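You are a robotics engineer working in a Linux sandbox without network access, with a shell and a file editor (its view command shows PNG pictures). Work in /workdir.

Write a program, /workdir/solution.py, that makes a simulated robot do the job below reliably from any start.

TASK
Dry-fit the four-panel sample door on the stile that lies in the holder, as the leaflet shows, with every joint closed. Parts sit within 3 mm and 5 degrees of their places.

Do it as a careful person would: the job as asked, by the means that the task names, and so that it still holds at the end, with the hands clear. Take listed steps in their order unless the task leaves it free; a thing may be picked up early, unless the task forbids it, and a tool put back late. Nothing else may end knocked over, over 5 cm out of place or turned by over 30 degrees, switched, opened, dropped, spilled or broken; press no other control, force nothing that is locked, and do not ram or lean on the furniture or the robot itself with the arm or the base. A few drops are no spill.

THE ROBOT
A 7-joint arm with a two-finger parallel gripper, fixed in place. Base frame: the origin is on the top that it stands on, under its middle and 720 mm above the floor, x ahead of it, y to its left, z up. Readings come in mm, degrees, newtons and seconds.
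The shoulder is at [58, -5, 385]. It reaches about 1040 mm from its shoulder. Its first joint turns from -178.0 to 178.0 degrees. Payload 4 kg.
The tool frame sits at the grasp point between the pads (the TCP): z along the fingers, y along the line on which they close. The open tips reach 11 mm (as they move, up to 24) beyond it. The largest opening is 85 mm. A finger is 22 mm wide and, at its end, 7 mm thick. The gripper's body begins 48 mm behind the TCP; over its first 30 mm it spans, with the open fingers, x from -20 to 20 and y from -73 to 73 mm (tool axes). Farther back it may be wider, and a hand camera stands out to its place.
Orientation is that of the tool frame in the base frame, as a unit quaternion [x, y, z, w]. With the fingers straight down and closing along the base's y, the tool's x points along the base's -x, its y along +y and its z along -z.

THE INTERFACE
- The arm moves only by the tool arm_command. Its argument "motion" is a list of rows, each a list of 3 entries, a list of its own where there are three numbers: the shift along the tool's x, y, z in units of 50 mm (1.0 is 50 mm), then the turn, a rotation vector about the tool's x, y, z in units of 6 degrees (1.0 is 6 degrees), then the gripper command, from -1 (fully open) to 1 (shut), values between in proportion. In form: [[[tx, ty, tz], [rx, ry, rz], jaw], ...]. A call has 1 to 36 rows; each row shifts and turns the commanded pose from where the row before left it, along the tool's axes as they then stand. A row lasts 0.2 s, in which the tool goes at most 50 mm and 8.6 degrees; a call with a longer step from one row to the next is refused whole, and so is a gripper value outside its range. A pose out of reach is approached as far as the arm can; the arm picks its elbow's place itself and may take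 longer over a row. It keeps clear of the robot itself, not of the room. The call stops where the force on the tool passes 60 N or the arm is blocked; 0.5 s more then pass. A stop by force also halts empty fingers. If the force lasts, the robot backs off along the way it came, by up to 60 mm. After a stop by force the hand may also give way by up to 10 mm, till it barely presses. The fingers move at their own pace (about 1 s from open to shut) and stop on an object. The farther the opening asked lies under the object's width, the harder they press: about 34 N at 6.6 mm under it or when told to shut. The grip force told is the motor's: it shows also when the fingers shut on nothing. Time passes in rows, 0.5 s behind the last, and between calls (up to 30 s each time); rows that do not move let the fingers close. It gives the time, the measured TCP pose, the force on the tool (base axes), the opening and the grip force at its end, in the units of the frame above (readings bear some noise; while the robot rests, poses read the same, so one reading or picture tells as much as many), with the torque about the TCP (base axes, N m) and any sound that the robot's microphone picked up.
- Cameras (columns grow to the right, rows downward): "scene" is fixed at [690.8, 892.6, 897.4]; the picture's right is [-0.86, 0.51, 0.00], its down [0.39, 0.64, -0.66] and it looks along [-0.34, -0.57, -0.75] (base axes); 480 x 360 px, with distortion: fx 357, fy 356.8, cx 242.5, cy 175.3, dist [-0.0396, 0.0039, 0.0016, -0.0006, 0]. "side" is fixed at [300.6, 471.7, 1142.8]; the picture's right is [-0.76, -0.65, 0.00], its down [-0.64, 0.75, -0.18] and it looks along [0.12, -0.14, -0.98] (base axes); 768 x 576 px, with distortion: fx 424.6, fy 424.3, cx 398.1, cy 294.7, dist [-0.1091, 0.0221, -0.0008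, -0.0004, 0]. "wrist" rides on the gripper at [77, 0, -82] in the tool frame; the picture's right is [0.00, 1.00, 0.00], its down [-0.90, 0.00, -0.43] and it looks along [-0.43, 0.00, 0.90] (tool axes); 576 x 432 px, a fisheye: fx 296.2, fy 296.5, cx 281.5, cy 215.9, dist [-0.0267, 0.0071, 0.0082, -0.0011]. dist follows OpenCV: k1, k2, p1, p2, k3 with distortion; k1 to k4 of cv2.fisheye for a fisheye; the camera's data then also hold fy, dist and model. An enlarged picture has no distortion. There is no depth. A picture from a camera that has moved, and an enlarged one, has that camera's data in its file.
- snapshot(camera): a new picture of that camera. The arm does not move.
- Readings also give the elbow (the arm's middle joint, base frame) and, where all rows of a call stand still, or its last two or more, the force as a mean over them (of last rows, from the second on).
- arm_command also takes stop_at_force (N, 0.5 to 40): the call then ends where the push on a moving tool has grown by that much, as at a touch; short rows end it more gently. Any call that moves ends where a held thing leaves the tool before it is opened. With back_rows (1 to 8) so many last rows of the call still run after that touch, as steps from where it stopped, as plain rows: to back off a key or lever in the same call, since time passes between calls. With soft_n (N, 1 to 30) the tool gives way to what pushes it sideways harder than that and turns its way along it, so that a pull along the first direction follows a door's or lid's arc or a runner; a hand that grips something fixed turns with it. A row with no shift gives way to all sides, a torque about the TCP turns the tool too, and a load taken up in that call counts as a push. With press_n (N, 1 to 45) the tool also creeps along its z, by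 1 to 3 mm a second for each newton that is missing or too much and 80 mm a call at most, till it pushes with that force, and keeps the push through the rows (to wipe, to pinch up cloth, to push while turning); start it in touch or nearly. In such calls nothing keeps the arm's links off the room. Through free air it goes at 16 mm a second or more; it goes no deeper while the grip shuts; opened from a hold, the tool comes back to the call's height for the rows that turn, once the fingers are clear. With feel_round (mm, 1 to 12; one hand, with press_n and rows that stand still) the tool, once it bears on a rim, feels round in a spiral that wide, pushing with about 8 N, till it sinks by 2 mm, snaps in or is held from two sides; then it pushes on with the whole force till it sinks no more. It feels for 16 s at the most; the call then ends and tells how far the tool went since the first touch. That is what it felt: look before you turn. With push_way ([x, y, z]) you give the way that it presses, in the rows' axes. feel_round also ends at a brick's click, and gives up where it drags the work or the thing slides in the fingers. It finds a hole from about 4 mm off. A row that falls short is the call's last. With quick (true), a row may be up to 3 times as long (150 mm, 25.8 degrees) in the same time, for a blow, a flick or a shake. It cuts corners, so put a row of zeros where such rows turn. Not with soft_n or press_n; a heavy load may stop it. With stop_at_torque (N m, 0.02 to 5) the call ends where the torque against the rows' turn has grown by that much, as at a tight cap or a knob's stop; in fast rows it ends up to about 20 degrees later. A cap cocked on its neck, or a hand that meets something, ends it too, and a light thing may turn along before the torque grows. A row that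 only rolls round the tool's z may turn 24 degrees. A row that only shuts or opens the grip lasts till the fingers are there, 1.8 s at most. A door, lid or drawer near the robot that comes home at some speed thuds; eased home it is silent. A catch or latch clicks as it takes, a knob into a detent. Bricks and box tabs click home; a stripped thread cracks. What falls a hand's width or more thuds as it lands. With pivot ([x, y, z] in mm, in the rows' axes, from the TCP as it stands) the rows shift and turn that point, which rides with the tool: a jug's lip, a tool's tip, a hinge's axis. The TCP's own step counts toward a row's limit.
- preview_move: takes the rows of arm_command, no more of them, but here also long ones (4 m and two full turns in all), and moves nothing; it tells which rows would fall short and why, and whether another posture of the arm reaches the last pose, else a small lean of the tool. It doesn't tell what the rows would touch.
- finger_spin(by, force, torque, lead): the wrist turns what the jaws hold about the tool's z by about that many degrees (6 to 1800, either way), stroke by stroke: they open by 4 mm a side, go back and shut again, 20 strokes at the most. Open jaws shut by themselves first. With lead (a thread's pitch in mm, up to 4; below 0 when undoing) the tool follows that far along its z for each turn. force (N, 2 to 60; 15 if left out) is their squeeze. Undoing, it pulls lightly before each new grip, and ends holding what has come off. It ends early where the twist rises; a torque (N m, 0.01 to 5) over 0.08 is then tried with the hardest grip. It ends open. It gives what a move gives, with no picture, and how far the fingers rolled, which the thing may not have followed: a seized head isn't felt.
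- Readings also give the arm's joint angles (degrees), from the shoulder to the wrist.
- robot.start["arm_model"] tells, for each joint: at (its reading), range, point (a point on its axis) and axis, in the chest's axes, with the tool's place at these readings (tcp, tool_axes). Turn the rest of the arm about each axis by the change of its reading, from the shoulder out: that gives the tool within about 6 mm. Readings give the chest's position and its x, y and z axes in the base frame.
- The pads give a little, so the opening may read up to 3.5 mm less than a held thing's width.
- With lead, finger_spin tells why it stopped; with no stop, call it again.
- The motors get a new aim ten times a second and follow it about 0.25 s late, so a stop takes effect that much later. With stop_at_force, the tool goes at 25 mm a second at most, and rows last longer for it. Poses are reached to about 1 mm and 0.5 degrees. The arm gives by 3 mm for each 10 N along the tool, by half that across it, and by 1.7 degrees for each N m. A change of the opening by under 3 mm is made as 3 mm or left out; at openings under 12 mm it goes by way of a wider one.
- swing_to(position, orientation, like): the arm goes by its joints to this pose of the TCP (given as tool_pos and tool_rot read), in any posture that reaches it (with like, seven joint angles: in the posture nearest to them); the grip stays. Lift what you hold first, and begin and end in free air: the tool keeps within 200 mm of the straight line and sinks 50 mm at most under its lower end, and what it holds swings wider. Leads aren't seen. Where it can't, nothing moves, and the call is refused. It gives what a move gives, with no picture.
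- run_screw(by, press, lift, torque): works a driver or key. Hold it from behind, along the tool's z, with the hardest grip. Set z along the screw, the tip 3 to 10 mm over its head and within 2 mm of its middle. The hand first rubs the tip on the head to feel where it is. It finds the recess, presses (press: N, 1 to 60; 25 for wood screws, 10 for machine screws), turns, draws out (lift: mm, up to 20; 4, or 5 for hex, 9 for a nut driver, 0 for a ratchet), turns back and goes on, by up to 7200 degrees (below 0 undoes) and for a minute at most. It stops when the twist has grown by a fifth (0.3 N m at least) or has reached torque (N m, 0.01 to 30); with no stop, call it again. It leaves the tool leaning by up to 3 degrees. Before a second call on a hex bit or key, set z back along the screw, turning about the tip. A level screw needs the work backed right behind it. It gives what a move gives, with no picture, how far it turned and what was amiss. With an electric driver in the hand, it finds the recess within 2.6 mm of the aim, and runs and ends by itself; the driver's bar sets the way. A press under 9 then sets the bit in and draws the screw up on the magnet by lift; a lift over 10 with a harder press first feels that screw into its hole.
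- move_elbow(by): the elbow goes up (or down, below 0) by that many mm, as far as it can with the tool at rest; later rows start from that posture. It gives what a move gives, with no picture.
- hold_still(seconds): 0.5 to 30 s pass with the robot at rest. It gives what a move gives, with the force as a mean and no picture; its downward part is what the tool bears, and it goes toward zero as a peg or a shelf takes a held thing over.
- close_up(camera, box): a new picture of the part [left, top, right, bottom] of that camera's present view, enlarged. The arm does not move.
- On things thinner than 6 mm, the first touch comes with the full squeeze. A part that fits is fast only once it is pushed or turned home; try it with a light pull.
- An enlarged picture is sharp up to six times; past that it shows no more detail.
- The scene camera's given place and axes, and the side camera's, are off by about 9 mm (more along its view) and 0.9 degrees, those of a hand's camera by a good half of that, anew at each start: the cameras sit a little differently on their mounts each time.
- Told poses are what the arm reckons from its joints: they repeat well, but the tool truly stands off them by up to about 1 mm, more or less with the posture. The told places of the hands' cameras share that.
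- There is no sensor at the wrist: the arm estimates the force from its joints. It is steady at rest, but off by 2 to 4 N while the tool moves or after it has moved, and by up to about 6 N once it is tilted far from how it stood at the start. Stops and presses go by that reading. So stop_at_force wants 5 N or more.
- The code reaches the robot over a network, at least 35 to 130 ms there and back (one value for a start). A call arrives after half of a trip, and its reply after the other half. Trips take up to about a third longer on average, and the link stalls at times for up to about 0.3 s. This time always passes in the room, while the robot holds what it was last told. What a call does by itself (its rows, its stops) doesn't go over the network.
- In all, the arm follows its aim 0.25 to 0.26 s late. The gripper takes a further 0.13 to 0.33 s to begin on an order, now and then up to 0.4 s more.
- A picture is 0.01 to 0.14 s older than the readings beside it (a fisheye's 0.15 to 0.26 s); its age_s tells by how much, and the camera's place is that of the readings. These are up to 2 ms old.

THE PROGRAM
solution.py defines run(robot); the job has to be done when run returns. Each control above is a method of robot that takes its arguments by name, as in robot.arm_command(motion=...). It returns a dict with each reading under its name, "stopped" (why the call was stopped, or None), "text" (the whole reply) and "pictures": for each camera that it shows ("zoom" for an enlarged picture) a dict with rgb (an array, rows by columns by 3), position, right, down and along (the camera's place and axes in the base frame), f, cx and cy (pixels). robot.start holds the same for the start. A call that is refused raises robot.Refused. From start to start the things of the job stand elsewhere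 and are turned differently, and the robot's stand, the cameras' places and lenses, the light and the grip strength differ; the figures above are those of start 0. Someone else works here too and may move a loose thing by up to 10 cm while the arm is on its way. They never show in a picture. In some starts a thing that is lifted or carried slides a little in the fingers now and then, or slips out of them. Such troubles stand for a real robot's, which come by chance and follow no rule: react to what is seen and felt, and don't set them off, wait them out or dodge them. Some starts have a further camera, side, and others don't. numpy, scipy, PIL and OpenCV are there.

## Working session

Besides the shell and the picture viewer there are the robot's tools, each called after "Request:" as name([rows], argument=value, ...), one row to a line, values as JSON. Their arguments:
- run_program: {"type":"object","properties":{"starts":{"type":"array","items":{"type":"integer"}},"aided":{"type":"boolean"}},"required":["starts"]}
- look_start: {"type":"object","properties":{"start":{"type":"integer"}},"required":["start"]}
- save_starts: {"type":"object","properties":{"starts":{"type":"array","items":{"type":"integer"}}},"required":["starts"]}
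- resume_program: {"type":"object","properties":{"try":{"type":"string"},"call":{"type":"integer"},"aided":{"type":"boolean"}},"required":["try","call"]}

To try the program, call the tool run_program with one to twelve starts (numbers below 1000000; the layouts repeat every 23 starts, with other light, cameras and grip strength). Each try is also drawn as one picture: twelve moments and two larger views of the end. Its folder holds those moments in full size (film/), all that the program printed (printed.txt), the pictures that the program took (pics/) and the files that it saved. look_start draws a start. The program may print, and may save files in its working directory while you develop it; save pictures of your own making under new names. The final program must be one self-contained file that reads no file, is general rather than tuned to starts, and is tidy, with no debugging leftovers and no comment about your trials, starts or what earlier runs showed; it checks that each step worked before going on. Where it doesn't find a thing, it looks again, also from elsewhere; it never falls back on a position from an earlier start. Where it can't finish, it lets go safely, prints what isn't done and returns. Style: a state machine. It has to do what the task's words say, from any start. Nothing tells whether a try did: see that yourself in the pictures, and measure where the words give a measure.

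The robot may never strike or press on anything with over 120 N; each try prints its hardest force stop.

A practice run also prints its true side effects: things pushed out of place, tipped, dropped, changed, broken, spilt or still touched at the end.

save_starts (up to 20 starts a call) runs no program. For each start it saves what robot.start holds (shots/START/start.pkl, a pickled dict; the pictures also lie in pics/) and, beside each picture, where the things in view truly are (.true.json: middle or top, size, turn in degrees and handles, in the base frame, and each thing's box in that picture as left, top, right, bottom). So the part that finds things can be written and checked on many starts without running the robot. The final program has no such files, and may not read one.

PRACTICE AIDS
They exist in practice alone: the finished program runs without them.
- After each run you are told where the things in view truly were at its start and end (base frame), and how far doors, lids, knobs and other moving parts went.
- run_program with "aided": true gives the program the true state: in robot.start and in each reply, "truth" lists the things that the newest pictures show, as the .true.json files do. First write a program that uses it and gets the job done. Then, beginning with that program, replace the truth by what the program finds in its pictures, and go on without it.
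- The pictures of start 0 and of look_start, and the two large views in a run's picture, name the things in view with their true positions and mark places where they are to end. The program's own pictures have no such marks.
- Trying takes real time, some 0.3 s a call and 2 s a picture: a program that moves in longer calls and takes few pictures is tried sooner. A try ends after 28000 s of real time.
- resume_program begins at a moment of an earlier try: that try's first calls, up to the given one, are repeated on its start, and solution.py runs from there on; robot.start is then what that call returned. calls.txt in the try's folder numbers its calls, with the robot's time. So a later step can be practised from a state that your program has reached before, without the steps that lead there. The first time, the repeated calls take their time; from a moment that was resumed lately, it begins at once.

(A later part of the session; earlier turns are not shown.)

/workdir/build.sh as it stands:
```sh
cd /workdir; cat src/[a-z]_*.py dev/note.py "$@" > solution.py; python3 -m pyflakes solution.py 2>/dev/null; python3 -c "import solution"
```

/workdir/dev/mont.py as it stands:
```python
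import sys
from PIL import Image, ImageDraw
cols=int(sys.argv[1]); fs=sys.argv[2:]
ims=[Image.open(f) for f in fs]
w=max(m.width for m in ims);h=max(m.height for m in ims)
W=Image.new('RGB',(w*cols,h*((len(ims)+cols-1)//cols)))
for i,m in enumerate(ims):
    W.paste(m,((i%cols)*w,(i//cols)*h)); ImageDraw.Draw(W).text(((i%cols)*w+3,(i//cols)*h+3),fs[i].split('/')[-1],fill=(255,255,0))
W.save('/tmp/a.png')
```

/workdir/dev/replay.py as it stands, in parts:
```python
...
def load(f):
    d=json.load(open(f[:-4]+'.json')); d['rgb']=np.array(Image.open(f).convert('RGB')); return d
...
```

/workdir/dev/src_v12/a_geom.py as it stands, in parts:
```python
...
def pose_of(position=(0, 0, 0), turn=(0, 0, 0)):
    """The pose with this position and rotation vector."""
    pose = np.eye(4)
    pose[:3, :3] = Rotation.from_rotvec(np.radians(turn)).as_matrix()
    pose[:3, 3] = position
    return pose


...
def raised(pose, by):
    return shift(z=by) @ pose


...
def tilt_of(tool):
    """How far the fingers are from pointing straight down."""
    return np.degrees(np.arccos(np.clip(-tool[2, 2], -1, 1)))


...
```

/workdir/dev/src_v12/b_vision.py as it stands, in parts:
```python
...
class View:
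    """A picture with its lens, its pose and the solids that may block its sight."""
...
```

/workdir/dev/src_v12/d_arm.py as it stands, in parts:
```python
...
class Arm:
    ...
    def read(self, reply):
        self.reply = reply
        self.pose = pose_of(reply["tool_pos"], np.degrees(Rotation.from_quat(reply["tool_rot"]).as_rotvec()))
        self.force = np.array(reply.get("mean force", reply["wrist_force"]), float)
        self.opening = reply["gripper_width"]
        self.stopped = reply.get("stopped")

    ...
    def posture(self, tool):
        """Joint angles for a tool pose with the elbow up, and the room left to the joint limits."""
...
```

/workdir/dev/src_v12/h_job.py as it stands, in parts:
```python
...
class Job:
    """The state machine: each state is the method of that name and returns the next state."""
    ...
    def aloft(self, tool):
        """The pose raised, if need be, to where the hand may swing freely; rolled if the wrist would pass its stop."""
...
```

```bash
cd /workdir/runs/062_start173 && awk '{print $1":"$2":"substr($4,1,4)}' calls.txt | sed -n 640,1150p | tr '\n' ' ' | fold -w 220; echo; ls pics | tail -5; cat pics/$(ls pics | grep json | tail -1); ls film
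```

```text
640:1472.0:arm_ 641:1472.1:clos 642:1472.2:clos 643:1473.5:arm_ 644:1474.7:arm_ 645:1475.9:arm_ 646:1477.1:arm_ 647:1478.3:arm_ 648:1478.3:clos 649:1478.5:clos 650:1480.7:arm_ 651:1482.9:arm_ 652:1484.6:arm_ 653:1485.4:a
rm_ 654:1487.3:arm_ 655:1489.3:arm_ 656:1490.9:arm_ 657:1496.8:swin 658:1498.2:arm_ 659:1498.2:clos 660:1498.3:clos 661:1500.1:arm_ 662:1505.8:swin 663:1508.2:arm_ 664:1508.2:clos 665:1509.7:arm_ 666:1514.1:arm_ 667:1514
.2:clos 668:1517.5:arm_ 669:1519.4:arm_ 670:1519.5:clos 671:1521.8:arm_ 672:1526.2:arm_ 673:1526.3:clos 674:1526.5:clos 675:1526.6:clos 676:1526.8:clos 677:1527.0:clos 678:1528.5:arm_ 679:1530.6:arm_ 680:1531.8:arm_ 681:
1533.0:arm_ 682:1534.2:arm_ 683:1535.4:arm_ 684:1536.5:arm_ 685:1536.6:clos 686:1536.8:clos 687:1538.1:arm_ 688:1539.3:arm_ 689:1540.4:arm_ 690:1541.6:arm_ 691:1542.8:arm_ 692:1544.1:arm_ 693:1545.3:arm_ 694:1546.5:arm_ 
695:1547.7:arm_ 696:1547.8:clos 697:1547.9:clos 698:1550.3:arm_ 699:1552.5:arm_ 700:1554.2:arm_ 701:1554.9:arm_ 702:1556.7:arm_ 703:1558.9:arm_ 704:1560.5:arm_ 705:1567.2:swin 706:1568.7:arm_ 707:1568.8:clos 708:1568.8:c
los 709:1571.3:arm_ 710:1571.4:clos 711:1571.5:clos 712:1573.4:arm_ 713:1583.0:swin 714:1584.4:arm_ 715:1584.5:clos 716:1584.6:clos 717:1588.2:arm_ 718:1588.2:clos 719:1588.3:clos 720:1590.8:arm_ 721:1597.2:swin 722:1598
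.6:arm_ 723:1598.6:snap 724:1599.6:arm_ 725:1602.7:swin 726:1604.1:arm_ 727:1604.1:snap 728:1605.1:arm_ 729:1612.2:swin 730:1613.6:arm_ 731:1613.7:snap 732:1615.9:arm_ 733:1616.0:snap 734:1618.4:arm_ 735:1618.5:snap 736:
1625.7:arm_ 737:1632.6:swin 738:1634.0:arm_ 739:1634.1:clos 740:1635.1:arm_ 741:1642.2:swin 742:1643.6:arm_ 743:1643.6:clos 744:1644.8:arm_ 745:1651.9:swin 746:1653.3:arm_ 747:1653.4:clos 748:1662.4:arm_ 749:1673.6:swin 
750:1675.0:arm_ 751:1675.0:clos 752:1676.0:arm_ 753:1680.7:swin 754:1682.2:arm_ 755:1682.3:clos 756:1683.3:arm_ 757:1688.1:swin 758:1689.5:arm_ 759:1689.6:clos 760:1698.4:arm_ 761:1707.0:swin 762:1708.4:arm_ 763:1708.5:c
los 764:1709.6:arm_ 765:1714.2:swin 766:1715.5:arm_ 767:1715.6:clos 768:1716.6:arm_ 769:1721.3:swin 770:1722.6:arm_ 771:1722.7:clos 772:1730.5:arm_ 773:1735.5:swin 774:1736.9:arm_ 775:1737.0:clos 776:1737.0:clos 777:1738
.9:arm_ 778:1748.5:swin 779:1749.8:arm_ 780:1749.9:clos 781:1750.0:clos 782:1753.4:arm_ 783:1753.5:clos 784:1753.6:clos 785:1755.8:arm_ 786:1762.7:swin 787:1764.0:arm_ 788:1764.1:snap 789:1765.1:arm_ 790:1777.5:swin 791:
1778.9:arm_ 792:1779.0:snap 793:1780.0:arm_ 794:1786.1:swin 795:1787.5:arm_ 796:1787.6:snap 797:1792.9:arm_ 798:1797.5:swin 799:1798.9:arm_ 800:1799.0:clos 801:1800.0:arm_ 802:1804.6:swin 803:1806.0:arm_ 804:1806.0:clos 
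805:1807.0:arm_ 806:1811.7:swin 807:1813.1:arm_ 808:1813.1:clos 809:1822.3:arm_ 810:1831.0:swin 811:1832.4:arm_ 812:1832.4:clos 813:1833.4:arm_ 814:1838.2:swin 815:1839.6:arm_ 816:1839.7:clos 817:1841.9:arm_ 818:1842.0:c
los 819:1843.2:arm_ 820:1848.8:swin 821:1850.2:arm_ 822:1850.3:clos 823:1861.3:arm_ 824:1867.2:swin 825:1868.7:arm_ 826:1868.8:clos 827:1873.2:arm_ 828:1882.1:swin 829:1883.4:arm_ 830:1883.5:clos 831:1883.6:clos 832:1885
.6:arm_ 833:1895.2:swin 834:1896.5:arm_ 835:1896.7:clos 836:1896.8:clos 837:1900.3:arm_ 838:1900.4:clos 839:1900.5:clos 840:1902.8:arm_ 841:1905.5:swin 842:1906.8:arm_ 843:1906.9:snap 844:1907.9:arm_ 845:1910.2:swin 846:
1911.5:arm_ 847:1911.6:snap 848:1913.8:arm_ 849:1913.9:snap 850:1916.1:arm_ 851:1916.2:snap 852:1918.6:arm_ 853:1918.7:snap 854:1926.3:arm_ 855:1930.8:swin 856:1932.2:arm_ 857:1932.3:clos 858:1933.3:arm_ 859:1938.1:swin 
860:1939.5:arm_ 861:1939.5:clos 862:1941.8:arm_ 863:1941.8:clos 864:1942.8:arm_ 865:1947.6:swin 866:1949.0:arm_ 867:1949.1:clos 868:1960.1:arm_ 869:1968.8:swin 870:1970.2:arm_ 871:1970.2:clos 872:1971.2:arm_ 873:1975.9:s
win 874:1977.3:arm_ 875:1977.4:clos 876:1978.4:arm_ 877:1983.0:swin 878:1984.4:arm_ 879:1984.5:clos 880:1993.9:arm_ 881:2004.9:swin 882:2006.3:arm_ 883:2006.3:clos 884:2007.3:arm_ 885:2014.4:swin 886:2015.8:arm_ 887:2015
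.9:clos 888:2017.0:arm_ 889:2024.1:swin 890:2025.5:arm_ 891:2025.6:clos 892:2033.7:arm_ 893:2039.1:swin 894:2041.3:arm_ 895:2041.4:clos 896:2042.8:arm_ 897:2047.2:arm_ 898:2047.3:clos 899:2050.6:arm_ 900:2052.6:arm_ 901:
2052.7:clos 902:2054.9:arm_ 903:2059.5:arm_ 904:2059.6:clos 905:2059.8:clos 906:2059.9:clos 907:2060.1:clos 908:2060.3:clos 909:2062.5:arm_ 910:2064.7:arm_ 911:2065.8:arm_ 912:2067.0:arm_ 913:2068.2:arm_ 914:2069.4:arm_ 
915:2070.6:arm_ 916:2070.7:clos 917:2070.8:clos 918:2074.3:arm_ 919:2074.4:clos 920:2074.6:clos 921:2074.7:clos 922:2074.9:clos 923:2075.0:clos 924:2076.6:arm_ 925:2078.7:arm_ 926:2079.9:arm_ 927:2081.1:arm_ 928:2082.2:a
rm_ 929:2083.4:arm_ 930:2084.6:arm_ 931:2085.8:arm_ 932:2087.0:arm_ 933:2088.1:arm_ 934:2089.3:arm_ 935:2090.5:arm_ 936:2090.6:clos 937:2090.8:clos 938:2093.1:arm_ 939:2095.4:arm_ 940:2096.2:arm_ 941:2097.9:arm_ 942:2099
.9:arm_ 943:2101.3:arm_ 944:2107.7:swin 945:2109.0:arm_ 946:2109.1:clos 947:2109.2:clos 948:2111.8:arm_ 949:2111.8:clos 950:2111.9:clos 951:2113.9:arm_ 952:2123.5:swin 953:2124.9:arm_ 954:2125.0:clos 955:2125.1:clos 956:
2128.8:arm_ 957:2128.8:clos 958:2128.9:clos 959:2131.2:arm_ 960:2138.4:swin 961:2139.8:arm_ 962:2139.8:snap 963:2140.8:arm_ 964:2144.7:swin 965:2146.0:arm_ 966:2146.1:snap 967:2148.3:arm_ 968:2148.4:snap 969:2149.4:arm_ 
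970:2155.5:swin 971:2156.9:arm_ 972:2157.0:snap 973:2159.3:arm_ 974:2159.4:snap 975:2166.6:arm_ 976:2173.8:swin 977:2175.2:arm_ 978:2175.2:clos 979:2176.2:arm_ 980:2183.5:swin 981:2184.9:arm_ 982:2185.0:clos 983:2186.0:a
rm_ 984:2193.2:swin 985:2194.6:arm_ 986:2194.6:clos 987:2204.2:arm_ 988:2211.5:swin 989:2213.1:arm_ 990:2213.2:clos 991:2218.9:arm_ 992:2226.4:swin 993:2227.8:arm_ 994:2227.9:clos 995:2228.9:arm_ 996:2236.5:swin 997:2237
.8:arm_ 998:2237.9:clos 999:2238.9:arm_ 1000:2246.5:swin 1001:2247.8:arm_ 1002:2247.9:clos 1003:2256.0:arm_ 1004:2269.4:swin 1005:2270.8:arm_ 1006:2270.8:snap 1007:2271.8:arm_ 1008:2274.8:swin 1009:2276.2:arm_ 1010:2276.
3:snap 1011:2277.3:arm_ 1012:2284.4:swin 1013:2285.8:arm_ 1014:2285.8:snap 1015:2288.0:arm_ 1016:2288.1:snap 1017:2290.5:arm_ 1018:2291.5:move 1019:2291.6:snap 1020:2298.8:arm_ 1021:2305.6:swin 1022:2307.0:arm_ 1023:2307
.1:clos 1024:2308.1:arm_ 1025:2315.2:swin 1026:2316.6:arm_ 1027:2316.7:clos 1028:2317.7:arm_ 1029:2324.8:swin 1030:2326.2:arm_ 1031:2326.3:clos 1032:2335.1:arm_ 1033:2346.2:swin 1034:2347.6:arm_ 1035:2347.7:clos 1036:234
8.7:arm_ 1037:2353.4:swin 1038:2354.8:arm_ 1039:2354.9:clos 1040:2355.9:arm_ 1041:2360.7:swin 1042:2362.1:arm_ 1043:2362.1:clos 1044:2371.0:arm_ 1045:2379.6:swin 1046:2381.0:arm_ 1047:2381.1:clos 1048:2382.1:arm_ 1049:23
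86.7:swin 1050:2388.0:arm_ 1051:2388.1:clos 1052:2389.1:arm_ 1053:2393.8:swin 1054:2395.1:arm_ 1055:2395.2:clos 1056:2402.7:arm_ 1057:2413.5:swin 1058:2414.9:arm_ 1059:2415.0:snap 1060:2416.0:arm_ 1061:2428.3:swin 1062:2
429.7:arm_ 1063:2429.8:snap 1064:2430.8:arm_ 1065:2437.0:swin 1066:2438.4:arm_ 1067:2438.4:snap 1068:2443.4:arm_ 1069:2448.0:swin 1070:2449.4:arm_ 1071:2449.5:clos 1072:2450.5:arm_ 1073:2455.1:swin 1074:2456.5:arm_ 1075:
2456.6:clos 1076:2457.6:arm_ 1077:2462.2:swin 1078:2463.6:arm_ 1079:2463.6:clos 1080:2472.0:arm_ 1081:2480.7:swin 1082:2482.0:arm_ 1083:2482.1:clos 1084:2483.1:arm_ 1085:2487.9:swin 1086:2489.2:arm_ 1087:2489.3:clos 1088
:2490.3:arm_ 1089:2496.1:swin 1090:2497.5:arm_ 1091:2497.6:clos 1092:2506.1:arm_ 1093:2512.0:swin 1094:2513.5:arm_ 1095:2513.6:clos 1096:2517.3:arm_ 1097:2522.3:swin 1098:2523.7:arm_ 1099:2523.8:snap 1100:2524.8:arm_ 110
1:2527.0:swin 1102:2528.4:arm_ 1103:2528.5:snap 1104:2529.5:arm_ 1105:2531.7:swin 1106:2533.0:arm_ 1107:2533.1:snap 1108:2535.3:arm_ 1109:2535.4:snap 1110:2537.8:arm_ 1111:2537.9:snap 1112:2545.3:arm_ 1113:2550.0:swin 11
14:2551.4:arm_ 1115:2551.5:clos 1116:2552.5:arm_ 1117:2557.2:swin 1118:2558.6:arm_ 1119:2558.7:clos 1120:2560.9:arm_ 1121:2561.0:clos 1122:2562.1:arm_ 1123:2566.8:swin 1124:2568.1:arm_ 1125:2568.2:clos 1126:2578.6:arm_ 1
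127:2587.3:swin 1128:2588.7:arm_ 1129:2588.7:clos 1130:2589.7:arm_ 1131:2594.4:swin 1132:2595.8:arm_ 1133:2595.9:clos 1134:2596.9:arm_ 1135:2601.6:swin 1136:2603.0:arm_ 1137:2603.0:clos 1138:2612.3:arm_ 1139:2623.3:swin 
1140:2624.7:arm_ 1141:2624.8:clos 1142:2625.8:arm_ 1143:2632.9:swin 1144:2634.3:arm_ 1145:2634.4:clos 1146:2635.4:arm_ 1147:2642.4:swin 1148:2643.8:arm_ 1149:2643.9:clos 1150:2651.9:arm_ 
984_zoom.png
985_zoom.json
985_zoom.png
986_zoom.json
986_zoom.png
{"position": [758.9, -401.0, 756.3], "right": [0.803, 0.596, 0.0], "down": [0.3682, -0.4961, -0.7863], "along": [-0.4687, 0.6314, -0.6178], "f": 1717.9, "cx": 192.9, "cy": 386.4, "age_s": 0.05}00_0s.png
01_60s.png
02_134s.png
03_223s.png
04_356s.png
05_579s.png
06_884s.png
07_1096s.png
08_1362s.png
09_1682s.png
10_2193s.png
11_2652s.png
```

```bash
cd /workdir/runs/062_start173 && awk '{print $1":"int($2)":"substr($4,1,2)}' calls.txt | sed -n 165,480p | tr '\n' ' ' | fold -w 220; echo; python3 - <<'P'
import glob,json,os
calls=[l.split() for l in open('calls.txt')]
pc=[c for c in calls if c[3] in('snapshot','close_up')]
fs=sorted((f for f in glob.glob('pics/*.json') if not os.path.basename(f).startswith('000')),key=lambda f:int(os.path.basename(f).split('_')[0]))
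print(len(pc),len(fs))
for c,f in zip(pc,fs):
    if 320<float(c[1])<1100:
        d=json.load(open(f))
        if abs(d['position'][0]-758.9)>1: print(c[0],c[1],os.path.basename(f)[:-5],[round(x) for x in d['position']],end=' | ')
P
```

```text
165:288:sw 166:290:ar 167:290:cl 168:291:ar 169:296:ar 170:296:cl 171:299:ar 172:301:ar 173:301:cl 174:304:ar 175:305:ar 176:307:ho 177:309:ar 178:311:ar 179:313:ar 180:314:ar 181:322:sw 182:323:ar 183:323:sn 184:324:ar 
185:327:sw 186:328:ar 187:328:sn 188:329:ar 189:336:sw 190:338:ar 191:338:sn 192:340:ar 193:340:sn 194:342:ar 195:342:sn 196:351:ar 197:356:sw 198:357:ar 199:357:cl 200:358:ar 201:363:sw 202:365:ar 203:365:cl 204:367:ar 
205:367:cl 206:368:ar 207:373:sw 208:374:ar 209:374:cl 210:386:ar 211:395:sw 212:396:ar 213:397:cl 214:398:ar 215:403:sw 216:404:ar 217:404:cl 218:406:ar 219:406:cl 220:407:ar 221:412:ar 222:417:sw 223:418:ar 224:418:cl 
225:434:ar 226:434:cl 227:435:ar 228:440:ar 229:440:cl 230:443:ar 231:449:ar 232:449:cl 233:451:ar 234:455:ar 235:456:mo 236:460:ar 237:461:mo 238:465:ar 239:467:mo 240:467:cl 241:467:cl 242:467:cl 243:467:cl 244:467:cl 
245:469:ar 246:471:ar 247:472:ar 248:473:ar 249:474:ar 250:476:ar 251:477:ar 252:477:cl 253:477:cl 254:479:ar 255:481:ar 256:484:ar 257:486:ar 258:488:ar 259:489:ar 260:491:ar 261:493:ar 262:494:ar 263:510:sw 264:511:ar 
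265:511:cl 266:511:cl 267:516:ar 268:521:sw 269:523:ar 270:523:cl 271:525:ar 272:534:sw 273:536:ar 274:536:sn 275:537:ar 276:549:sw 277:551:ar 278:551:sn 279:552:ar 280:558:sw 281:559:ar 282:559:sn 283:566:ar 284:571:sw 
285:572:ar 286:572:cl 287:573:ar 288:578:sw 289:580:ar 290:580:cl 291:582:ar 292:582:cl 293:583:ar 294:588:sw 295:590:ar 296:590:cl 297:602:ar 298:611:sw 299:613:ar 300:613:cl 301:614:ar 302:619:sw 303:620:ar 304:620:cl 
305:622:ar 306:622:cl 307:623:ar 308:628:sw 309:630:ar 310:630:cl 311:641:ar 312:646:sw 313:647:ar 314:647:cl 315:649:ar 316:649:cl 317:681:ar 318:689:sw 319:691:ar 320:691:cl 321:692:ar 322:697:ar 323:697:cl 324:700:ar 
325:702:ar 326:702:cl 327:704:ar 328:710:ar 329:717:ar 330:717:cl 331:719:ar 332:721:ar 333:721:ar 334:723:ar 335:725:ar 336:755:ar 337:756:mo 338:756:cl 339:757:ar 340:762:ar 341:762:cl 342:765:ar 343:767:ar 344:767:cl 
345:769:ar 346:777:ar 347:784:ar 348:785:mo 349:785:cl 350:785:cl 351:785:cl 352:786:cl 353:786:cl 354:787:ar 355:789:ar 356:790:ar 357:791:ar 358:792:ar 359:793:ar 360:794:cl 361:794:cl 362:795:ar 363:796:ar 364:798:ar 
365:800:ar 366:811:ar 367:812:mo 368:813:cl 369:814:ar 370:818:ar 371:818:cl 372:821:ar 373:823:ar 374:823:cl 375:826:ar 376:832:ar 377:834:mo 378:837:ar 379:839:ho 380:840:ar 381:841:ar 382:843:ho 383:844:ar 384:845:ar 
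385:847:ho 386:848:ar 387:849:ar 388:851:ho 389:852:ar 390:857:ar 391:861:ar 392:864:ho 393:866:ar 394:872:ar 395:874:ho 396:875:ar 397:876:ar 398:878:ho 399:879:ar 400:880:ar 401:882:ho 402:883:ar 403:885:ar 404:887:ho 
405:889:ar 406:891:ar 407:892:ar 408:905:sw 409:906:ar 410:908:sw 411:909:ar 412:909:sn 413:910:ar 414:912:sw 415:914:ar 416:914:sn 417:916:ar 418:916:sn 419:918:ar 420:919:mo 421:919:sn 422:922:ar 423:923:mo 424:923:sn 
425:932:ar 426:937:sw 427:938:ar 428:938:cl 429:939:ar 430:944:sw 431:945:ar 432:945:cl 433:946:ar 434:951:sw 435:952:ar 436:953:cl 437:963:ar 438:971:sw 439:972:ar 440:973:cl 441:974:ar 442:978:sw 443:979:ar 444:980:cl 
445:981:ar 446:985:sw 447:986:ar 448:987:cl 449:996:ar 450:1005:sw 451:1006:ar 452:1006:cl 453:1007:ar 454:1012:sw 455:1013:ar 456:1013:cl 457:1014:ar 458:1019:sw 459:1020:ar 460:1020:cl 461:1029:ar 462:1034:sw 463:1035:
ar 464:1035:cl 465:1035:cl 466:1038:ar 467:1048:sw 468:1050:ar 469:1050:cl 470:1050:cl 471:1054:ar 472:1054:cl 473:1054:cl 474:1058:ar 475:1065:sw 476:1066:ar 477:1066:sn 478:1067:ar 479:1071:sw 480:1072:ar 
331 331
183 323.5 213_wrist [282, -197, 500] | 187 328.7 217_wrist [315, 6, 500] | 191 338.2 222_wrist [338, 251, 500] | 193 340.4 224_wrist [330, 428, 501] | 195 342.9 226_wrist [322, 642, 501] | 199 357.9 231_zoom [297, 568, 414] | 203 365.3 235_zoom [179, 652, 434] | 205 367.3 237_zoom [154, 513, 430] | 209 374.9 241_zoom [41, 615, 415] | 213 397.0 246_zoom [339, 597, 383] | 217 404.5 250_zoom [226, 688, 400] | 219 406.6 252_zoom [194, 551, 397] | 224 418.8 258_zoom [86, 659, 382] | 226 434.6 261_zoom [125, 619, 323] | 229 440.1 264_zoom [117, 616, 236] | 232 449.6 267_zoom [133, 622, 178] | 240 467.0 276_zoom [270, 246, 410] | 241 467.2 277_zoom [270, 246, 410] | 243 467.5 279_zoom [270, 246, 410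] | 252 477.2 288_zoom [266, 242, 361] | 265 511.7 302_zoom [263, 306, 379] | 270 523.7 308_zoom [353, 656, 318] | 274 536.4 312_wrist [115, -266, 500] | 278 551.3 317_wrist [113, 314, 500] | 282 559.9 321_wrist [164, 554, 500] | 286 572.6 325_zoom [345, 577, 379] | 290 580.5 330_zoom [235, 669, 398] | 292 582.5 332_zoom [200, 532, 394] | 296 590.4 336_zoom [95, 642, 380] | 300 613.1 341_zoom [341, 549, 396] | 304 620.5 345_zoom [230, 641, 414] | 306 622.5 347_zoom [195, 505, 411] | 310 630.1 351_zoom [90, 615, 396] | 314 647.7 356_zoom [381, 658, 398] | 316 649.4 358_zoom [346, 588, 389] | 320 691.4 363_zoom [218, 610, 240] | 323 697.1 366_zoom [232, 567, 149] | 326 702.4 369_zoom [230, 566, 90] | 330 717.8 374_zoom [244, -388, 93] | 338 756.5 383_zoom [252, -459, 174] | 341 762.0 386_zoom [251, -458, 83] | 344 767.4 389_zoom [252, -458, 24] | 349 785.5 394_zoom [236, 593, 237] | 350 785.7 395_zoom [237, 593, 237] | 352 786.1 397_zoom [237, 593, 237] | 360 794.0 405_zoom [242, 595, 210] | 368 813.0 414_zoom [253, 598, 376] | 371 818.6 417_zoom [253, 599, 284] | 374 823.9 420_zoom [253, 599, 224] | 412 909.6 460_wrist [439, -89, 500] | 416 914.3 464_wrist [437, 147, 500] | 418 916.5 466_wrist [427, 331, 500] | 421 919.7 469_wrist [420, 507, 500] | 424 923.2 472_wrist [415, 721, 501] | 428 938.5 477_zoom [422, 239, 397] | 432 945.7 481_zoom [403, 423, 397] | 436 953.0 485_zoom [221, 402, 398] | 440 973.0 489_zoom [349, -64, 390] | 444 980.0 493_zoom [445, 94, 390] | 448 987.2 498_zoom [287, 189, 391] | 452 1006.6 502_zoom [406, 113, 422] | 456 1013.8 506_zoom [424, 296, 421] | 460 1020.9 510_zoom [241, 314, 421] | 464 1035.8 514_zoom [264, 131, 379] | 469 1050.1 520_zoom [498, 131, 269] | 472 1054.6 523_zoom [456, 264, 270] | 477 1066.6 528_wrist [199, -155, 500] | 481 1072.9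 532_wrist [247, 51, 500] | 483 1075.2 534_wrist [265, 237, 500] | 487 1083.8 538_wrist [240, 472, 500] | 489 1086.3 540_wrist [236, 683, 501] | 
```

```bash
cd /workdir && python3 dev/mont.py 2 runs/062_start173/film/04_356s.png runs/062_start173/film/05_579s.png runs/062_start173/film/06_884s.png runs/062_start173/film/07_1096s.png
```

```text
(no output)
```

View /tmp/a.png

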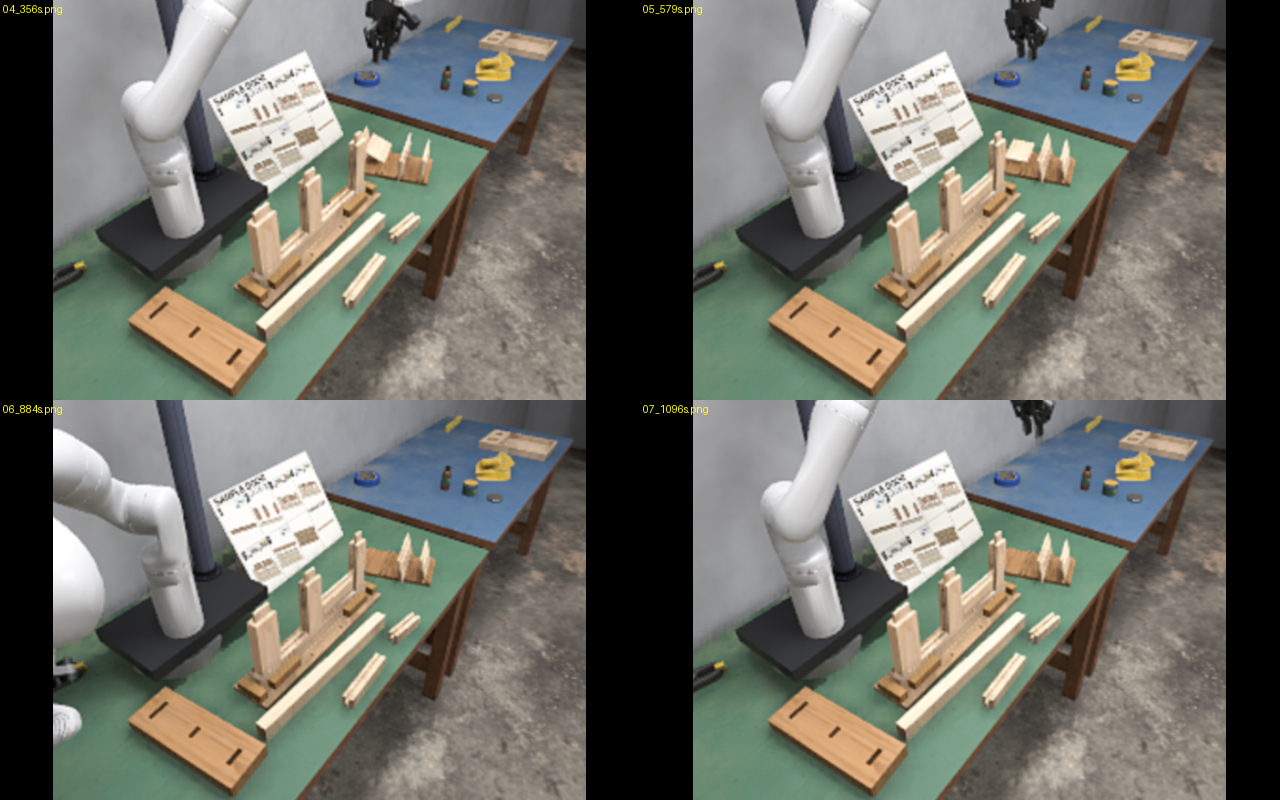

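```bash
cd /workdir && cat > solution.py <<'P'
def run(robot):
    s=robot.start
    print({k:s[k] for k in ('t','tool_pos','tool_rot','joint angles','elbow','gripper_width')}, s.get('stopped'), s.get('text','')[:600])
P
```

```text
(no output)
```

Request:
resume_program(try="062_start173", call=375)

```text
start 173: the program ran to its end; ended at 825 s after 0 calls; force stops 0; side effects: none; picture: runs/063_start173/film.png
truly, at the start (base frame, mm): door stile middle [360.0, 143.0, 20.0], turned 87.0 degrees; wide door rail middle [152.0, -158.0, 104.0], turned 95.0 degrees; lock rail middle [351.0, -142.0, 104.0], turned 95.0 degrees; narrow door rail middle [252.0, -150.0, 104.0], turned 95.0 degrees; short raised panel middle [359.0, 631.0, 47.0], turned 107.0 degrees; short raised panel middle [244.0, 595.0, 47.0], turned 107.0 degrees; short muntin middle [434.0, 364.0, 15.0], turned 82.0 degrees; long raised panel middle [302.0, 613.0, 47.0], turned 107.0 degrees; long raised panel middle [187.0, 577.0, 47.0], turned 107.0 degrees; long muntin middle [441.0, 165.0, 15.0], turned 92.0 degrees; door stile middle [265.0, 220.0, 32.0], turned 90.0 degrees; leaflet middle [-49.0, 463.0, 133.0], turned 91.0 degrees; panel stand middle [273.0, 604.0, 10.0], turned 107.0 degrees
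truly, at the end (base frame, mm): door stile middle [360.0, 143.0, 20.0], turned 87.0 degrees; wide door rail middle [266.0, 50.0, 122.0], turned 90.0 degrees; lock rail middle [265.0, 205.0, 122.0], turned 90.0 degrees; narrow door rail middle [158.0, 404.0, 26.0], turned 89.0 degrees; short raised panel middle [362.0, 632.0, 47.0], turned 107.0 degrees; short raised panel middle [268.0, 604.0, 68.0], turned -163.0 degrees; short muntin middle [434.0, 364.0, 15.0], turned 82.0 degrees; long raised panel middle [305.0, 614.0, 47.0], turned 107.0 degrees; long raised panel middle [265.0, 306.0, 79.0], turned -90.0 degrees; long muntin middle [441.0, 165.0, 15.0], turned 92.0 degrees; door stile middle [265.0, 220.0, 32.0], turned 90.0 degrees; panel stand middle [284.0, 608.0, 10.0], turned 107.0 degrees; leaflet middle [-49.0, 463.0, 133.0], turned 91.0 degrees
{'t': 824.7, 'tool_pos': [265.3, 586.0, 173.3], 'tool_rot': [0.569, 0.764, 0.189, -0.239], 'joint angles': [21.6, 72.7, -73.6, 97.4, -97.1, -37.4, 167.3], 'elbow': [436.0, 138.0, 516.1], 'gripper_width': 0.0} None t: 824.7
tool_pos: [265.3, 586.0, 173.3]
tool_rot: [0.569, 0.764, 0.189, -0.239]
wrist_force: [0.6, 0.2, -1.8]
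torque: [-0.01, 0.06, -0.03]
gripper_width: 0.0
grasp_force: 23.3
joint angles: [21.6, 72.7, -73.6, 97.4, -97.1, -37.4, 167.3]
elbow: [436.0, 138.0, 516.1]
joints allow a turn about the tool's z of: [360.0, 0.0]
chest position: [-0.2, -0.1, 384.7]
chest axes: [[1.0, 0.0, 0.0], [0.0, 1.0, 0.0], [0.0, 0.0, 1.0]]
```

Request:
resume_program(try="062_start173", call=376)

```text
start 173: the program ran to its end; ended at 831 s after 0 calls; force stops 0; side effects: none; picture: runs/064_start173/film.png
truly, at the start (base frame, mm): door stile middle [360.0, 143.0, 20.0], turned 87.0 degrees; wide door rail middle [152.0, -158.0, 104.0], turned 95.0 degrees; lock rail middle [351.0, -142.0, 104.0], turned 95.0 degrees; narrow door rail middle [252.0, -150.0, 104.0], turned 95.0 degrees; short raised panel middle [359.0, 631.0, 47.0], turned 107.0 degrees; short raised panel middle [244.0, 595.0, 47.0], turned 107.0 degrees; short muntin middle [434.0, 364.0, 15.0], turned 82.0 degrees; long raised panel middle [302.0, 613.0, 47.0], turned 107.0 degrees; long raised panel middle [187.0, 577.0, 47.0], turned 107.0 degrees; long muntin middle [441.0, 165.0, 15.0], turned 92.0 degrees; door stile middle [265.0, 220.0, 32.0], turned 90.0 degrees; leaflet middle [-49.0, 463.0, 133.0], turned 91.0 degrees; panel stand middle [273.0, 604.0, 10.0], turned 107.0 degrees
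truly, at the end (base frame, mm): door stile middle [360.0, 143.0, 20.0], turned 87.0 degrees; wide door rail middle [266.0, 50.0, 122.0], turned 90.0 degrees; lock rail middle [265.0, 205.0, 122.0], turned 90.0 degrees; narrow door rail middle [158.0, 404.0, 26.0], turned 89.0 degrees; short raised panel middle [362.0, 632.0, 47.0], turned 107.0 degrees; short raised panel middle [268.0, 604.0, 68.0], turned -163.0 degrees; short muntin middle [434.0, 364.0, 15.0], turned 82.0 degrees; long raised panel middle [305.0, 614.0, 47.0], turned 107.0 degrees; long raised panel middle [265.0, 306.0, 79.0], turned -90.0 degrees; long muntin middle [441.0, 165.0, 15.0], turned 92.0 degrees; door stile middle [265.0, 220.0, 32.0], turned 90.0 degrees; rail block middle [252.0, -150.0, 17.0], turned 95.0 degrees
{'t': 830.7, 'tool_pos': [276.0, 106.5, 350.3], 'tool_rot': [0.849, 0.425, -0.174, -0.262], 'joint angles': [-41.1, 73.5, -112.8, 108.1, -149.2, -94.6, 153.3], 'elbow': [353.0, -275.0, 510.1], 'gripper_width': 0.0} None t: 830.7
tool_pos: [276.0, 106.5, 350.3]
tool_rot: [0.849, 0.425, -0.174, -0.262]
wrist_force: [1.4, 0.6, -0.6]
torque: [-0.05, 0.27, 0.09]
gripper_width: 0.0
grasp_force: 23.3
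joint angles: [-41.1, 73.5, -112.8, 108.1, -149.2, -94.6, 153.3]
elbow: [353.0, -275.0, 510.1]
joints allow a turn about the tool's z of: [360.0, -50.0]
chest position: [-0.2, -0.1, 384.7]
chest axes: [[1.0, 0.0, 0.0], [0.0, 1.0, 0.0], [0.0, 0.0, 1.0]]
```

Request:
resume_program(try="062_start173", call=378)

```text
start 173: the program ran to its end; ended at 835 s after 0 calls; force stops 0; side effects: none; picture: runs/065_start173/film.png
truly, at the start (base frame, mm): door stile middle [360.0, 143.0, 20.0], turned 87.0 degrees; wide door rail middle [152.0, -158.0, 104.0], turned 95.0 degrees; lock rail middle [351.0, -142.0, 104.0], turned 95.0 degrees; narrow door rail middle [252.0, -150.0, 104.0], turned 95.0 degrees; short raised panel middle [359.0, 631.0, 47.0], turned 107.0 degrees; short raised panel middle [244.0, 595.0, 47.0], turned 107.0 degrees; short muntin middle [434.0, 364.0, 15.0], turned 82.0 degrees; long raised panel middle [302.0, 613.0, 47.0], turned 107.0 degrees; long raised panel middle [187.0, 577.0, 47.0], turned 107.0 degrees; long muntin middle [441.0, 165.0, 15.0], turned 92.0 degrees; door stile middle [265.0, 220.0, 32.0], turned 90.0 degrees; leaflet middle [-49.0, 463.0, 133.0], turned 91.0 degrees; panel stand middle [273.0, 604.0, 10.0], turned 107.0 degrees
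truly, at the end (base frame, mm): door stile middle [360.0, 143.0, 20.0], turned 87.0 degrees; wide door rail middle [266.0, 50.0, 122.0], turned 90.0 degrees; lock rail middle [265.0, 205.0, 122.0], turned 90.0 degrees; narrow door rail middle [158.0, 404.0, 26.0], turned 89.0 degrees; short raised panel middle [362.0, 632.0, 47.0], turned 107.0 degrees; short raised panel middle [268.0, 604.0, 68.0], turned -163.0 degrees; short muntin middle [434.0, 364.0, 15.0], turned 82.0 degrees; long raised panel middle [305.0, 614.0, 47.0], turned 107.0 degrees; long raised panel middle [265.0, 306.0, 79.0], turned -90.0 degrees; long muntin middle [441.0, 165.0, 15.0], turned 92.0 degrees; door stile middle [265.0, 220.0, 32.0], turned 90.0 degrees; rail block middle [252.0, -150.0, 17.0], turned 95.0 degrees
{'t': 835.1, 'tool_pos': [283.4, -149.4, 346.6], 'tool_rot': [0.904, 0.192, -0.349, -0.157], 'joint angles': [-63.0, 59.1, -81.0, 91.5, -148.9, -117.6, 175.3], 'elbow': [213.0, -324.0, 606.1], 'gripper_width': 0.0} None t: 835.1
tool_pos: [283.4, -149.4, 346.6]
tool_rot: [0.904, 0.192, -0.349, -0.157]
wrist_force: [1.7, 1.2, -0.1]
torque: [-0.13, -0.01, 0.29]
gripper_width: 0.0
grasp_force: 23.3
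joint angles: [-63.0, 59.1, -81.0, 91.5, -148.9, -117.6, 175.3]
elbow: [213.0, -324.0, 606.1]
out of reach, approached as far as the arm can: row 11 (row 11: joint 6, 7 at its end (1 is at the shoulder); short by 7.0 mm and 1.0 degrees)
joints allow a turn about the tool's z of: [360.0, 0.0]
chest position: [-0.2, -0.1, 384.7]
chest axes: [[1.0, 0.0, 0.0], [0.0, 1.0, 0.0], [0.0, 0.0, 1.0]]
```

```bash
cd /workdir && cat > solution.py <<'P'
def run(robot):
    s=robot.start
    print({k:s[k] for k in ('t','tool_pos','tool_rot','joint angles','elbow')})
P
cat dev/x_drop.py; cat dev/drop.sh; cat dev/x_sing.py; cat dev/lib.py | head -40; cat dev/kin.py | head -60
```

```text
import random as _random
class _Proxy:
    def __init__(s,robot): s.r=robot; s.row=None; s.open=0
    def __getattr__(s,k): return getattr(s.r,k)
    def arm_command(s,motion,**o):
        if s.row is None: return s.r.arm_command(motion=motion,**o)
        if s.row>=len(motion)-1 and len(motion)==36:
            s.row-=len(motion); s.row=max(s.row,0); return s.r.arm_command(motion=motion,**o)
        k=min(s.row,len(motion)-1); s.row=None
        m=[list(r) for r in motion[:k+3]]
        for r in m[k:]: r[2]=s.open
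        m+=[[[0,0,0],[0,0,0],s.open]]*3
        s.r.arm_command(motion=m)
        rep=dict(s.r.arm_command(motion=[[[0,0,0],[0,0,0],1.0]]*5)); rep['stopped']='INDUCED DROP at row %d'%k
        return rep
_carry=Job.carry
def _dcarry(self):
    R=self._rng; p=self.part
    if self.tries['induced',p]<DROP_MOST and R.random()<DROP_P.get(p.kind,0):
        self.tries['induced',p]+=1
        self.robot.row=R.choice(DROP_ROWS)
        self.robot.open=float(np.clip(1-2*(self.plan.grip.width+25)/85,-1,1))
        note('INDUCE',p.name,self.robot.row)
    return _carry(self)
Job.carry=_dcarry
def run(robot):
    j=Job(_Proxy(robot)); j._rng=_random.Random(int(abs(robot.start['pictures']['scene']['position'][0])*1000)+DROP_SEED); j.run()
# usage: drop.sh "dict" most seed [rows]
cd /workdir
echo "DROP_P=$1; DROP_MOST=$2; DROP_SEED=$3; DROP_ROWS=${4:-(0,0,0,1,1,2,2,3,4,6,9,13)}" > /tmp/dropcfg.py
sh build.sh dev/x_drop.py /tmp/dropcfg.py

def run(robot):
    arm=Arm(robot)
    P=np.array([280,620,200.]); b=arm.bearing(P)
    def go(t,**k):
        ok=arm.follow([t],step=20,turn=5,rest=2)
        return ok
    for cam in (0,180):
      for d in (0,5,12,25):
        base=shift(*P)@hand_down(b+d+cam-(20 if False else 0))
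        j=arm.posture(base)[0]
        if abs(j[6])>170: j[6]=170*np.sign(j[6])
        arm.move(raised(arm.aim,max(0,330-arm.aim[2,3])))
        up=raised(base,130)
        try: arm.read(robot.swing_to(position=up[:3,3].tolist(),like=j.tolist(),orientation=Rotation.from_matrix(up[:3,:3]).as_quat().tolist()))
        except robot.Refused as e: print('refused',e); continue
        arm.aim=arm.pose; go(base)
        print('cam',cam,'d',d,arm.reply['joint angles'])
        s=1 if cam==0 else -1
        for lean in (20,35,48,62,35,0):
            t=shift(*P)@hand_down(b+d+cam,s*lean); t0=arm.reply['t']
            ok=go(t); print('   ',lean,ok,arm.reply['joint angles'],arm.posture(t)[0].round(),between(t,arm.pose).round(1),'%.1f'%(arm.reply['t']-t0),arm.stopped)
            if not ok: break
import sys,json,glob,os,time,pickle
import numpy as np, cv2
from PIL import Image
np.set_printoptions(precision=2,suppress=True,linewidth=170)
for f in sorted(glob.glob('/workdir/src/[a-z]_*.py')): exec(compile(open(f).read(),f,'exec'),globals())
def load(path):
    path=path.replace('.png','')
    d=json.load(open(path+'.json')); d['rgb']=np.array(Image.open(path+'.png').convert('RGB')); return d
def draw(view,items,name=None,scale=1):
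    im=cv2.resize(view.rgb.astype(np.uint8),None,fx=scale,fy=scale,interpolation=cv2.INTER_CUBIC)
    for k,(shape,pose) in enumerate(items):
        p=Probe(view,shape,pose,[o for j,o in enumerate(items) if j!=k],4)
        if not len(p.index): continue
        off,w=p.match(np.zeros(6),1.0)
        for uv,ww in zip(p.pixels,w):
            cv2.circle(im,tuple(np.rint((uv+.5)*scale-.5).astype(int)),1,(0,0,255) if ww>0.2 else (255,0,0),-1)
    if name: Image.fromarray(im).save(name)
    return im
def mont(ims,cols,name='/tmp/a.png'):
    h=max(m.shape[0] for m in ims);w=max(m.shape[1] for m in ims)
    W=np.zeros((h*((len(ims)+cols-1)//cols),w*cols,3),np.uint8)
    for i,m in enumerate(ims): W[(i//cols)*h:(i//cols)*h+m.shape[0],(i%cols)*w:(i%cols)*w+m.shape[1]]=m
    Image.fromarray(W).save(name)
def lines(view,shape,pose,others=()):
    p=Probe(view,shape,pose,others,9); off,w=p.match(np.zeros(6),4.0)
    for l in np.unique(shape.lines[p.index]):
        m=(shape.lines[p.index]==l)&(w>0.25)
        if m.sum()<2: continue
        P=shape.points[p.index][m]; t=shape.tangents[p.index][m][0]; s=p.slopes[m,:3].mean(0)
        print('  pt',P.mean(0),'t',t.argmax(),'n',m.sum(),'px %.2f'%np.median(off[m]),'slope',s,'mm',np.where(np.abs(s)>0.4*np.abs(s).max(),np.median(off[m])/np.where(np.abs(s)>1e-6,s,1),np.nan),'w %.2f'%w[m].mean())
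def note(*a): print(*a)
def _sh(s): return eval(s) if isinstance(s,str) else Shape(s,spacing=6.0)
def loadfit(run,n):
    d=pickle.load(open(glob.glob('/workdir/runs/%s*/fit%03d.pkl'%(run,n))[0],'rb'))
    vs=[]
    for x in d['views']:
        v=View.__new__(View); v.__dict__.update(x); v.rgb=cv2.imdecode(x['jpg'],1).astype(np.float32); v.blurred={}; v.unblocked=None
        v.blockers=[(_sh(s),p,m) for s,p,m in x['blockers']]; vs.append(v)
    d['views']=vs; d['shape']=_sh(d['shape']); d['others']=[(_sh(s),p) for s,p in d['others']]
    B=d['basis']; d['spread']=np.diag(B).copy()
import numpy as np, pickle
from scipy.spatial.transform import Rotation as Rot
def rotv(a,t):
    K=np.array([[0,-a[2],a[1]],[a[2],0,-a[0]],[-a[1],a[0],0]])
    return np.eye(3)+np.sin(t)*K+(1-np.cos(t))*K@K
class Arm:
    def __init__(s,start):
        m=start['arm_model']; s.at=np.array(m['at']); s.rng=np.array(m['range'])
        o=np.array(start['chest position']); s.pt=np.array(m['point'])+o; s.ax=np.array(m['axis']); s.ax/=np.linalg.norm(s.ax,axis=1)[:,None]
        s.tcp=np.array(m['tcp'])+o; s.R=np.array(m['tool_axes']).T
    def fk(s,q):
        R=np.eye(3);t=np.zeros(3);P=[];A=[]
        for i in range(7):
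            p=R@s.pt[i]+t;a=R@s.ax[i];P.append(p);A.append(a)
            Q=rotv(a,np.radians(q[i]-s.at[i]));R=Q@R;t=Q@(t-p)+p
        return R@s.tcp+t,R@s.R,np.array(P),np.array(A)
if __name__=='__main__':
    for k in (0,2):
        a=Arm(pickle.load(open(f'shots/{k}/start.pkl','rb')))
        np.set_printoptions(precision=3,suppress=True)
        print(a.rng)
        for x in a.fk(np.zeros(7)): print(x)
        print(a.fk([54.0, 19.2, 7.6, 115.9, -3.8, 45.2, -44.0])[:2])
```

Request:
resume_program(try="062_start173", call=348)

```text
start 173: the program ran to its end; ended at 784 s after 0 calls; force stops 0; side effects: pd panel short1 is still touched; picture: runs/066_start173/film.png
truly, at the start (base frame, mm): door stile middle [360.0, 143.0, 20.0], turned 87.0 degrees; wide door rail middle [152.0, -158.0, 104.0], turned 95.0 degrees; lock rail middle [351.0, -142.0, 104.0], turned 95.0 degrees; narrow door rail middle [252.0, -150.0, 104.0], turned 95.0 degrees; short raised panel middle [359.0, 631.0, 47.0], turned 107.0 degrees; short raised panel middle [244.0, 595.0, 47.0], turned 107.0 degrees; short muntin middle [434.0, 364.0, 15.0], turned 82.0 degrees; long raised panel middle [302.0, 613.0, 47.0], turned 107.0 degrees; long raised panel middle [187.0, 577.0, 47.0], turned 107.0 degrees; long muntin middle [441.0, 165.0, 15.0], turned 92.0 degrees; door stile middle [265.0, 220.0, 32.0], turned 90.0 degrees; leaflet middle [-49.0, 463.0, 133.0], turned 91.0 degrees; panel stand middle [273.0, 604.0, 10.0], turned 107.0 degrees
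truly, at the end (base frame, mm): door stile middle [360.0, 143.0, 20.0], turned 87.0 degrees; wide door rail middle [266.0, 50.0, 122.0], turned 90.0 degrees; lock rail middle [265.0, 205.0, 122.0], turned 90.0 degrees; narrow door rail middle [158.0, 404.0, 26.0], turned 89.0 degrees; short raised panel middle [363.0, 631.0, 47.0], turned 107.0 degrees; short raised panel middle [256.0, 599.0, 90.0], turned 13.0 degrees; short muntin middle [434.0, 364.0, 15.0], turned 82.0 degrees; long raised panel middle [305.0, 614.0, 47.0], turned 107.0 degrees; long raised panel middle [265.0, 306.0, 79.0], turned -90.0 degrees; long muntin middle [441.0, 165.0, 15.0], turned 92.0 degrees; door stile middle [265.0, 220.0, 32.0], turned 90.0 degrees; panel stand middle [284.0, 608.0, 10.0], turned 107.0 degrees; leaflet middle [-49.0, 463.0, 133.0], turned 91.0 degrees
{'t': 784.1, 'tool_pos': [242.2, 594.8, 120.5], 'tool_rot': [0.914, 0.137, 0.379, -0.055], 'joint angles': [84.5, 60.1, -14.2, 87.6, -99.9, -56.1, 43.8], 'elbow': [100.0, 362.0, 596.1]}
```

```bash
cd /workdir && ls shots | tr '\n' ' '; cat > dev/t90.py <<'P'
exec(open('/workdir/dev/lib.py').read())
class R: pass
r=R(); r.start=pickle.load(open('/workdir/shots/%s/start.pkl'%sys.argv[1],'rb'))
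j=Job(r); a=j.arm
for n in (363,369,374,383,389,394,405,414,417,420):
    v=View(load('/workdir/runs/062_start173/pics/%d_zoom'%n))
    # the zoom's axes differ from the camera's, so use told position only
    print(n,v.told[:3,3],v.told[:3,2])
def T(p,q): return pose_of(p,np.degrees(Rotation.from_quat(q).as_rotvec()))
for p,q in (([242.2, 594.8, 120.5],[0.914, 0.137, 0.379, -0.055]),([265.3, 586.0, 173.3],[0.569, 0.764, 0.189, -0.239]),([276.0, 106.5, 350.3],[0.849, 0.425, -0.174, -0.262]),([283.4, -149.4, 346.6],[0.904, 0.192, -0.349, -0.157])):
    t=T(p,q); print(p,tilt_of(t),a.posture(t),a.posture(raised(t,115)),a.posture(j.aloft(t)),a.posture(j.aloft(raised(t,115))))
P
python3 dev/t90.py 12
```

```text
0 1 10 11 116 119 12 120 121 125 13 14 15 16 17 18 19 2 20 21 22 3 4 5 6 7 8 9 363 [218.5 610.2 240.2] [-0.24  0.68 -0.7 ]
369 [229.7 565.5  90.1] [-0.24  0.68 -0.7 ]
374 [ 243.9 -388.4   93.3] [ 0.06  0.72 -0.69]
383 [ 251.8 -458.9  173.6] [-0.01  0.94 -0.33]
389 [ 251.6 -458.4   23.8] [-0.01  0.94 -0.33]
394 [236.5 593.2 236.9] [ 0.32  0.1  -0.94]
405 [241.7 594.7 210.2] [ 0.28  0.08 -0.96]
414 [253.4 598.  376.1] [-0.05  0.17 -0.99]
417 [252.8 599.  284.4] [-0.05  0.16 -0.99]
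420 [253.1 599.  224.4] [-0.05  0.16 -0.99]
[242.2, 594.8, 120.5] 45.01581657474265 (array([  92.93,   58.88,    0.  ,   87.89,   70.32,   46.83, -132.9 ]), np.float64(5.0733642181986625)) (array([  92.93,   46.78,    0.  ,   87.3 ,   60.4 ,   52.16, -117.7 ]), np.float64(5.0733642181986625)) (array([  92.93,   38.1 ,    0.  ,   81.68,   52.37,   60.13, -103.36]), np.float64(5.0733642181986625)) (array([  92.93,   38.1 ,    0.  ,   81.68,   52.37,   60.13, -103.36]), np.float64(5.0733642181986625))
[265.3, 586.0, 173.3] 35.474735154392036 (array([ 58.6 ,  45.39,   0.  ,  98.8 , -70.13,  26.54, 110.19]), np.float64(14.538428509695468)) (array([ 58.6 ,  34.03,   0.  ,  93.88, -46.66,  35.29,  83.04]), np.float64(23.292793690866624)) (array([ 58.6 ,  30.01,   0.  ,  89.69, -39.53,  41.31,  73.98]), np.float64(23.40374356512664)) (array([ 58.6 ,  30.01,   0.  ,  89.69, -39.53,  41.31,  73.98]), np.float64(23.40374356512664))
[276.0, 106.5, 350.3] 36.6565683367856 (array([  2.25,  17.26,   0.  , 109.47, -18.54,  85.73,  57.74]), np.float64(25.263583528630683)) (array([  2.25,  10.16,   0.  ,  95.6 , -19.22, 105.6 ,  50.96]), np.float64(11.397606177212197)) (array([  2.25,  16.12,   0.  , 108.09, -18.49,  88.13,  56.94]), np.float64(24.1192173852578)) (array([  2.25,  10.16,   0.  ,  95.6 , -19.22, 105.6 ,  50.96]), np.float64(11.397606177212197))
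[283.4, -149.4, 346.6] 44.987976254234496 (array([-24.09,  31.53,   0.  ,  92.96,   8.48,  99.78,  46.11]), np.float64(17.218792132197407)) (array([-24.09,  24.85,   0.  ,  81.05,   9.48, 118.14,  49.16]), np.float64(-1.1386375608556705)) (array([-24.09,  30.62,   0.  ,  91.98,   8.53, 101.64,  46.39]), np.float64(15.355681491839476)) (array([-23.8 ,  20.85,   0.  ,  83.23,   9.42, 113.99,  49.19]), np.float64(3.0137576317286374))
```

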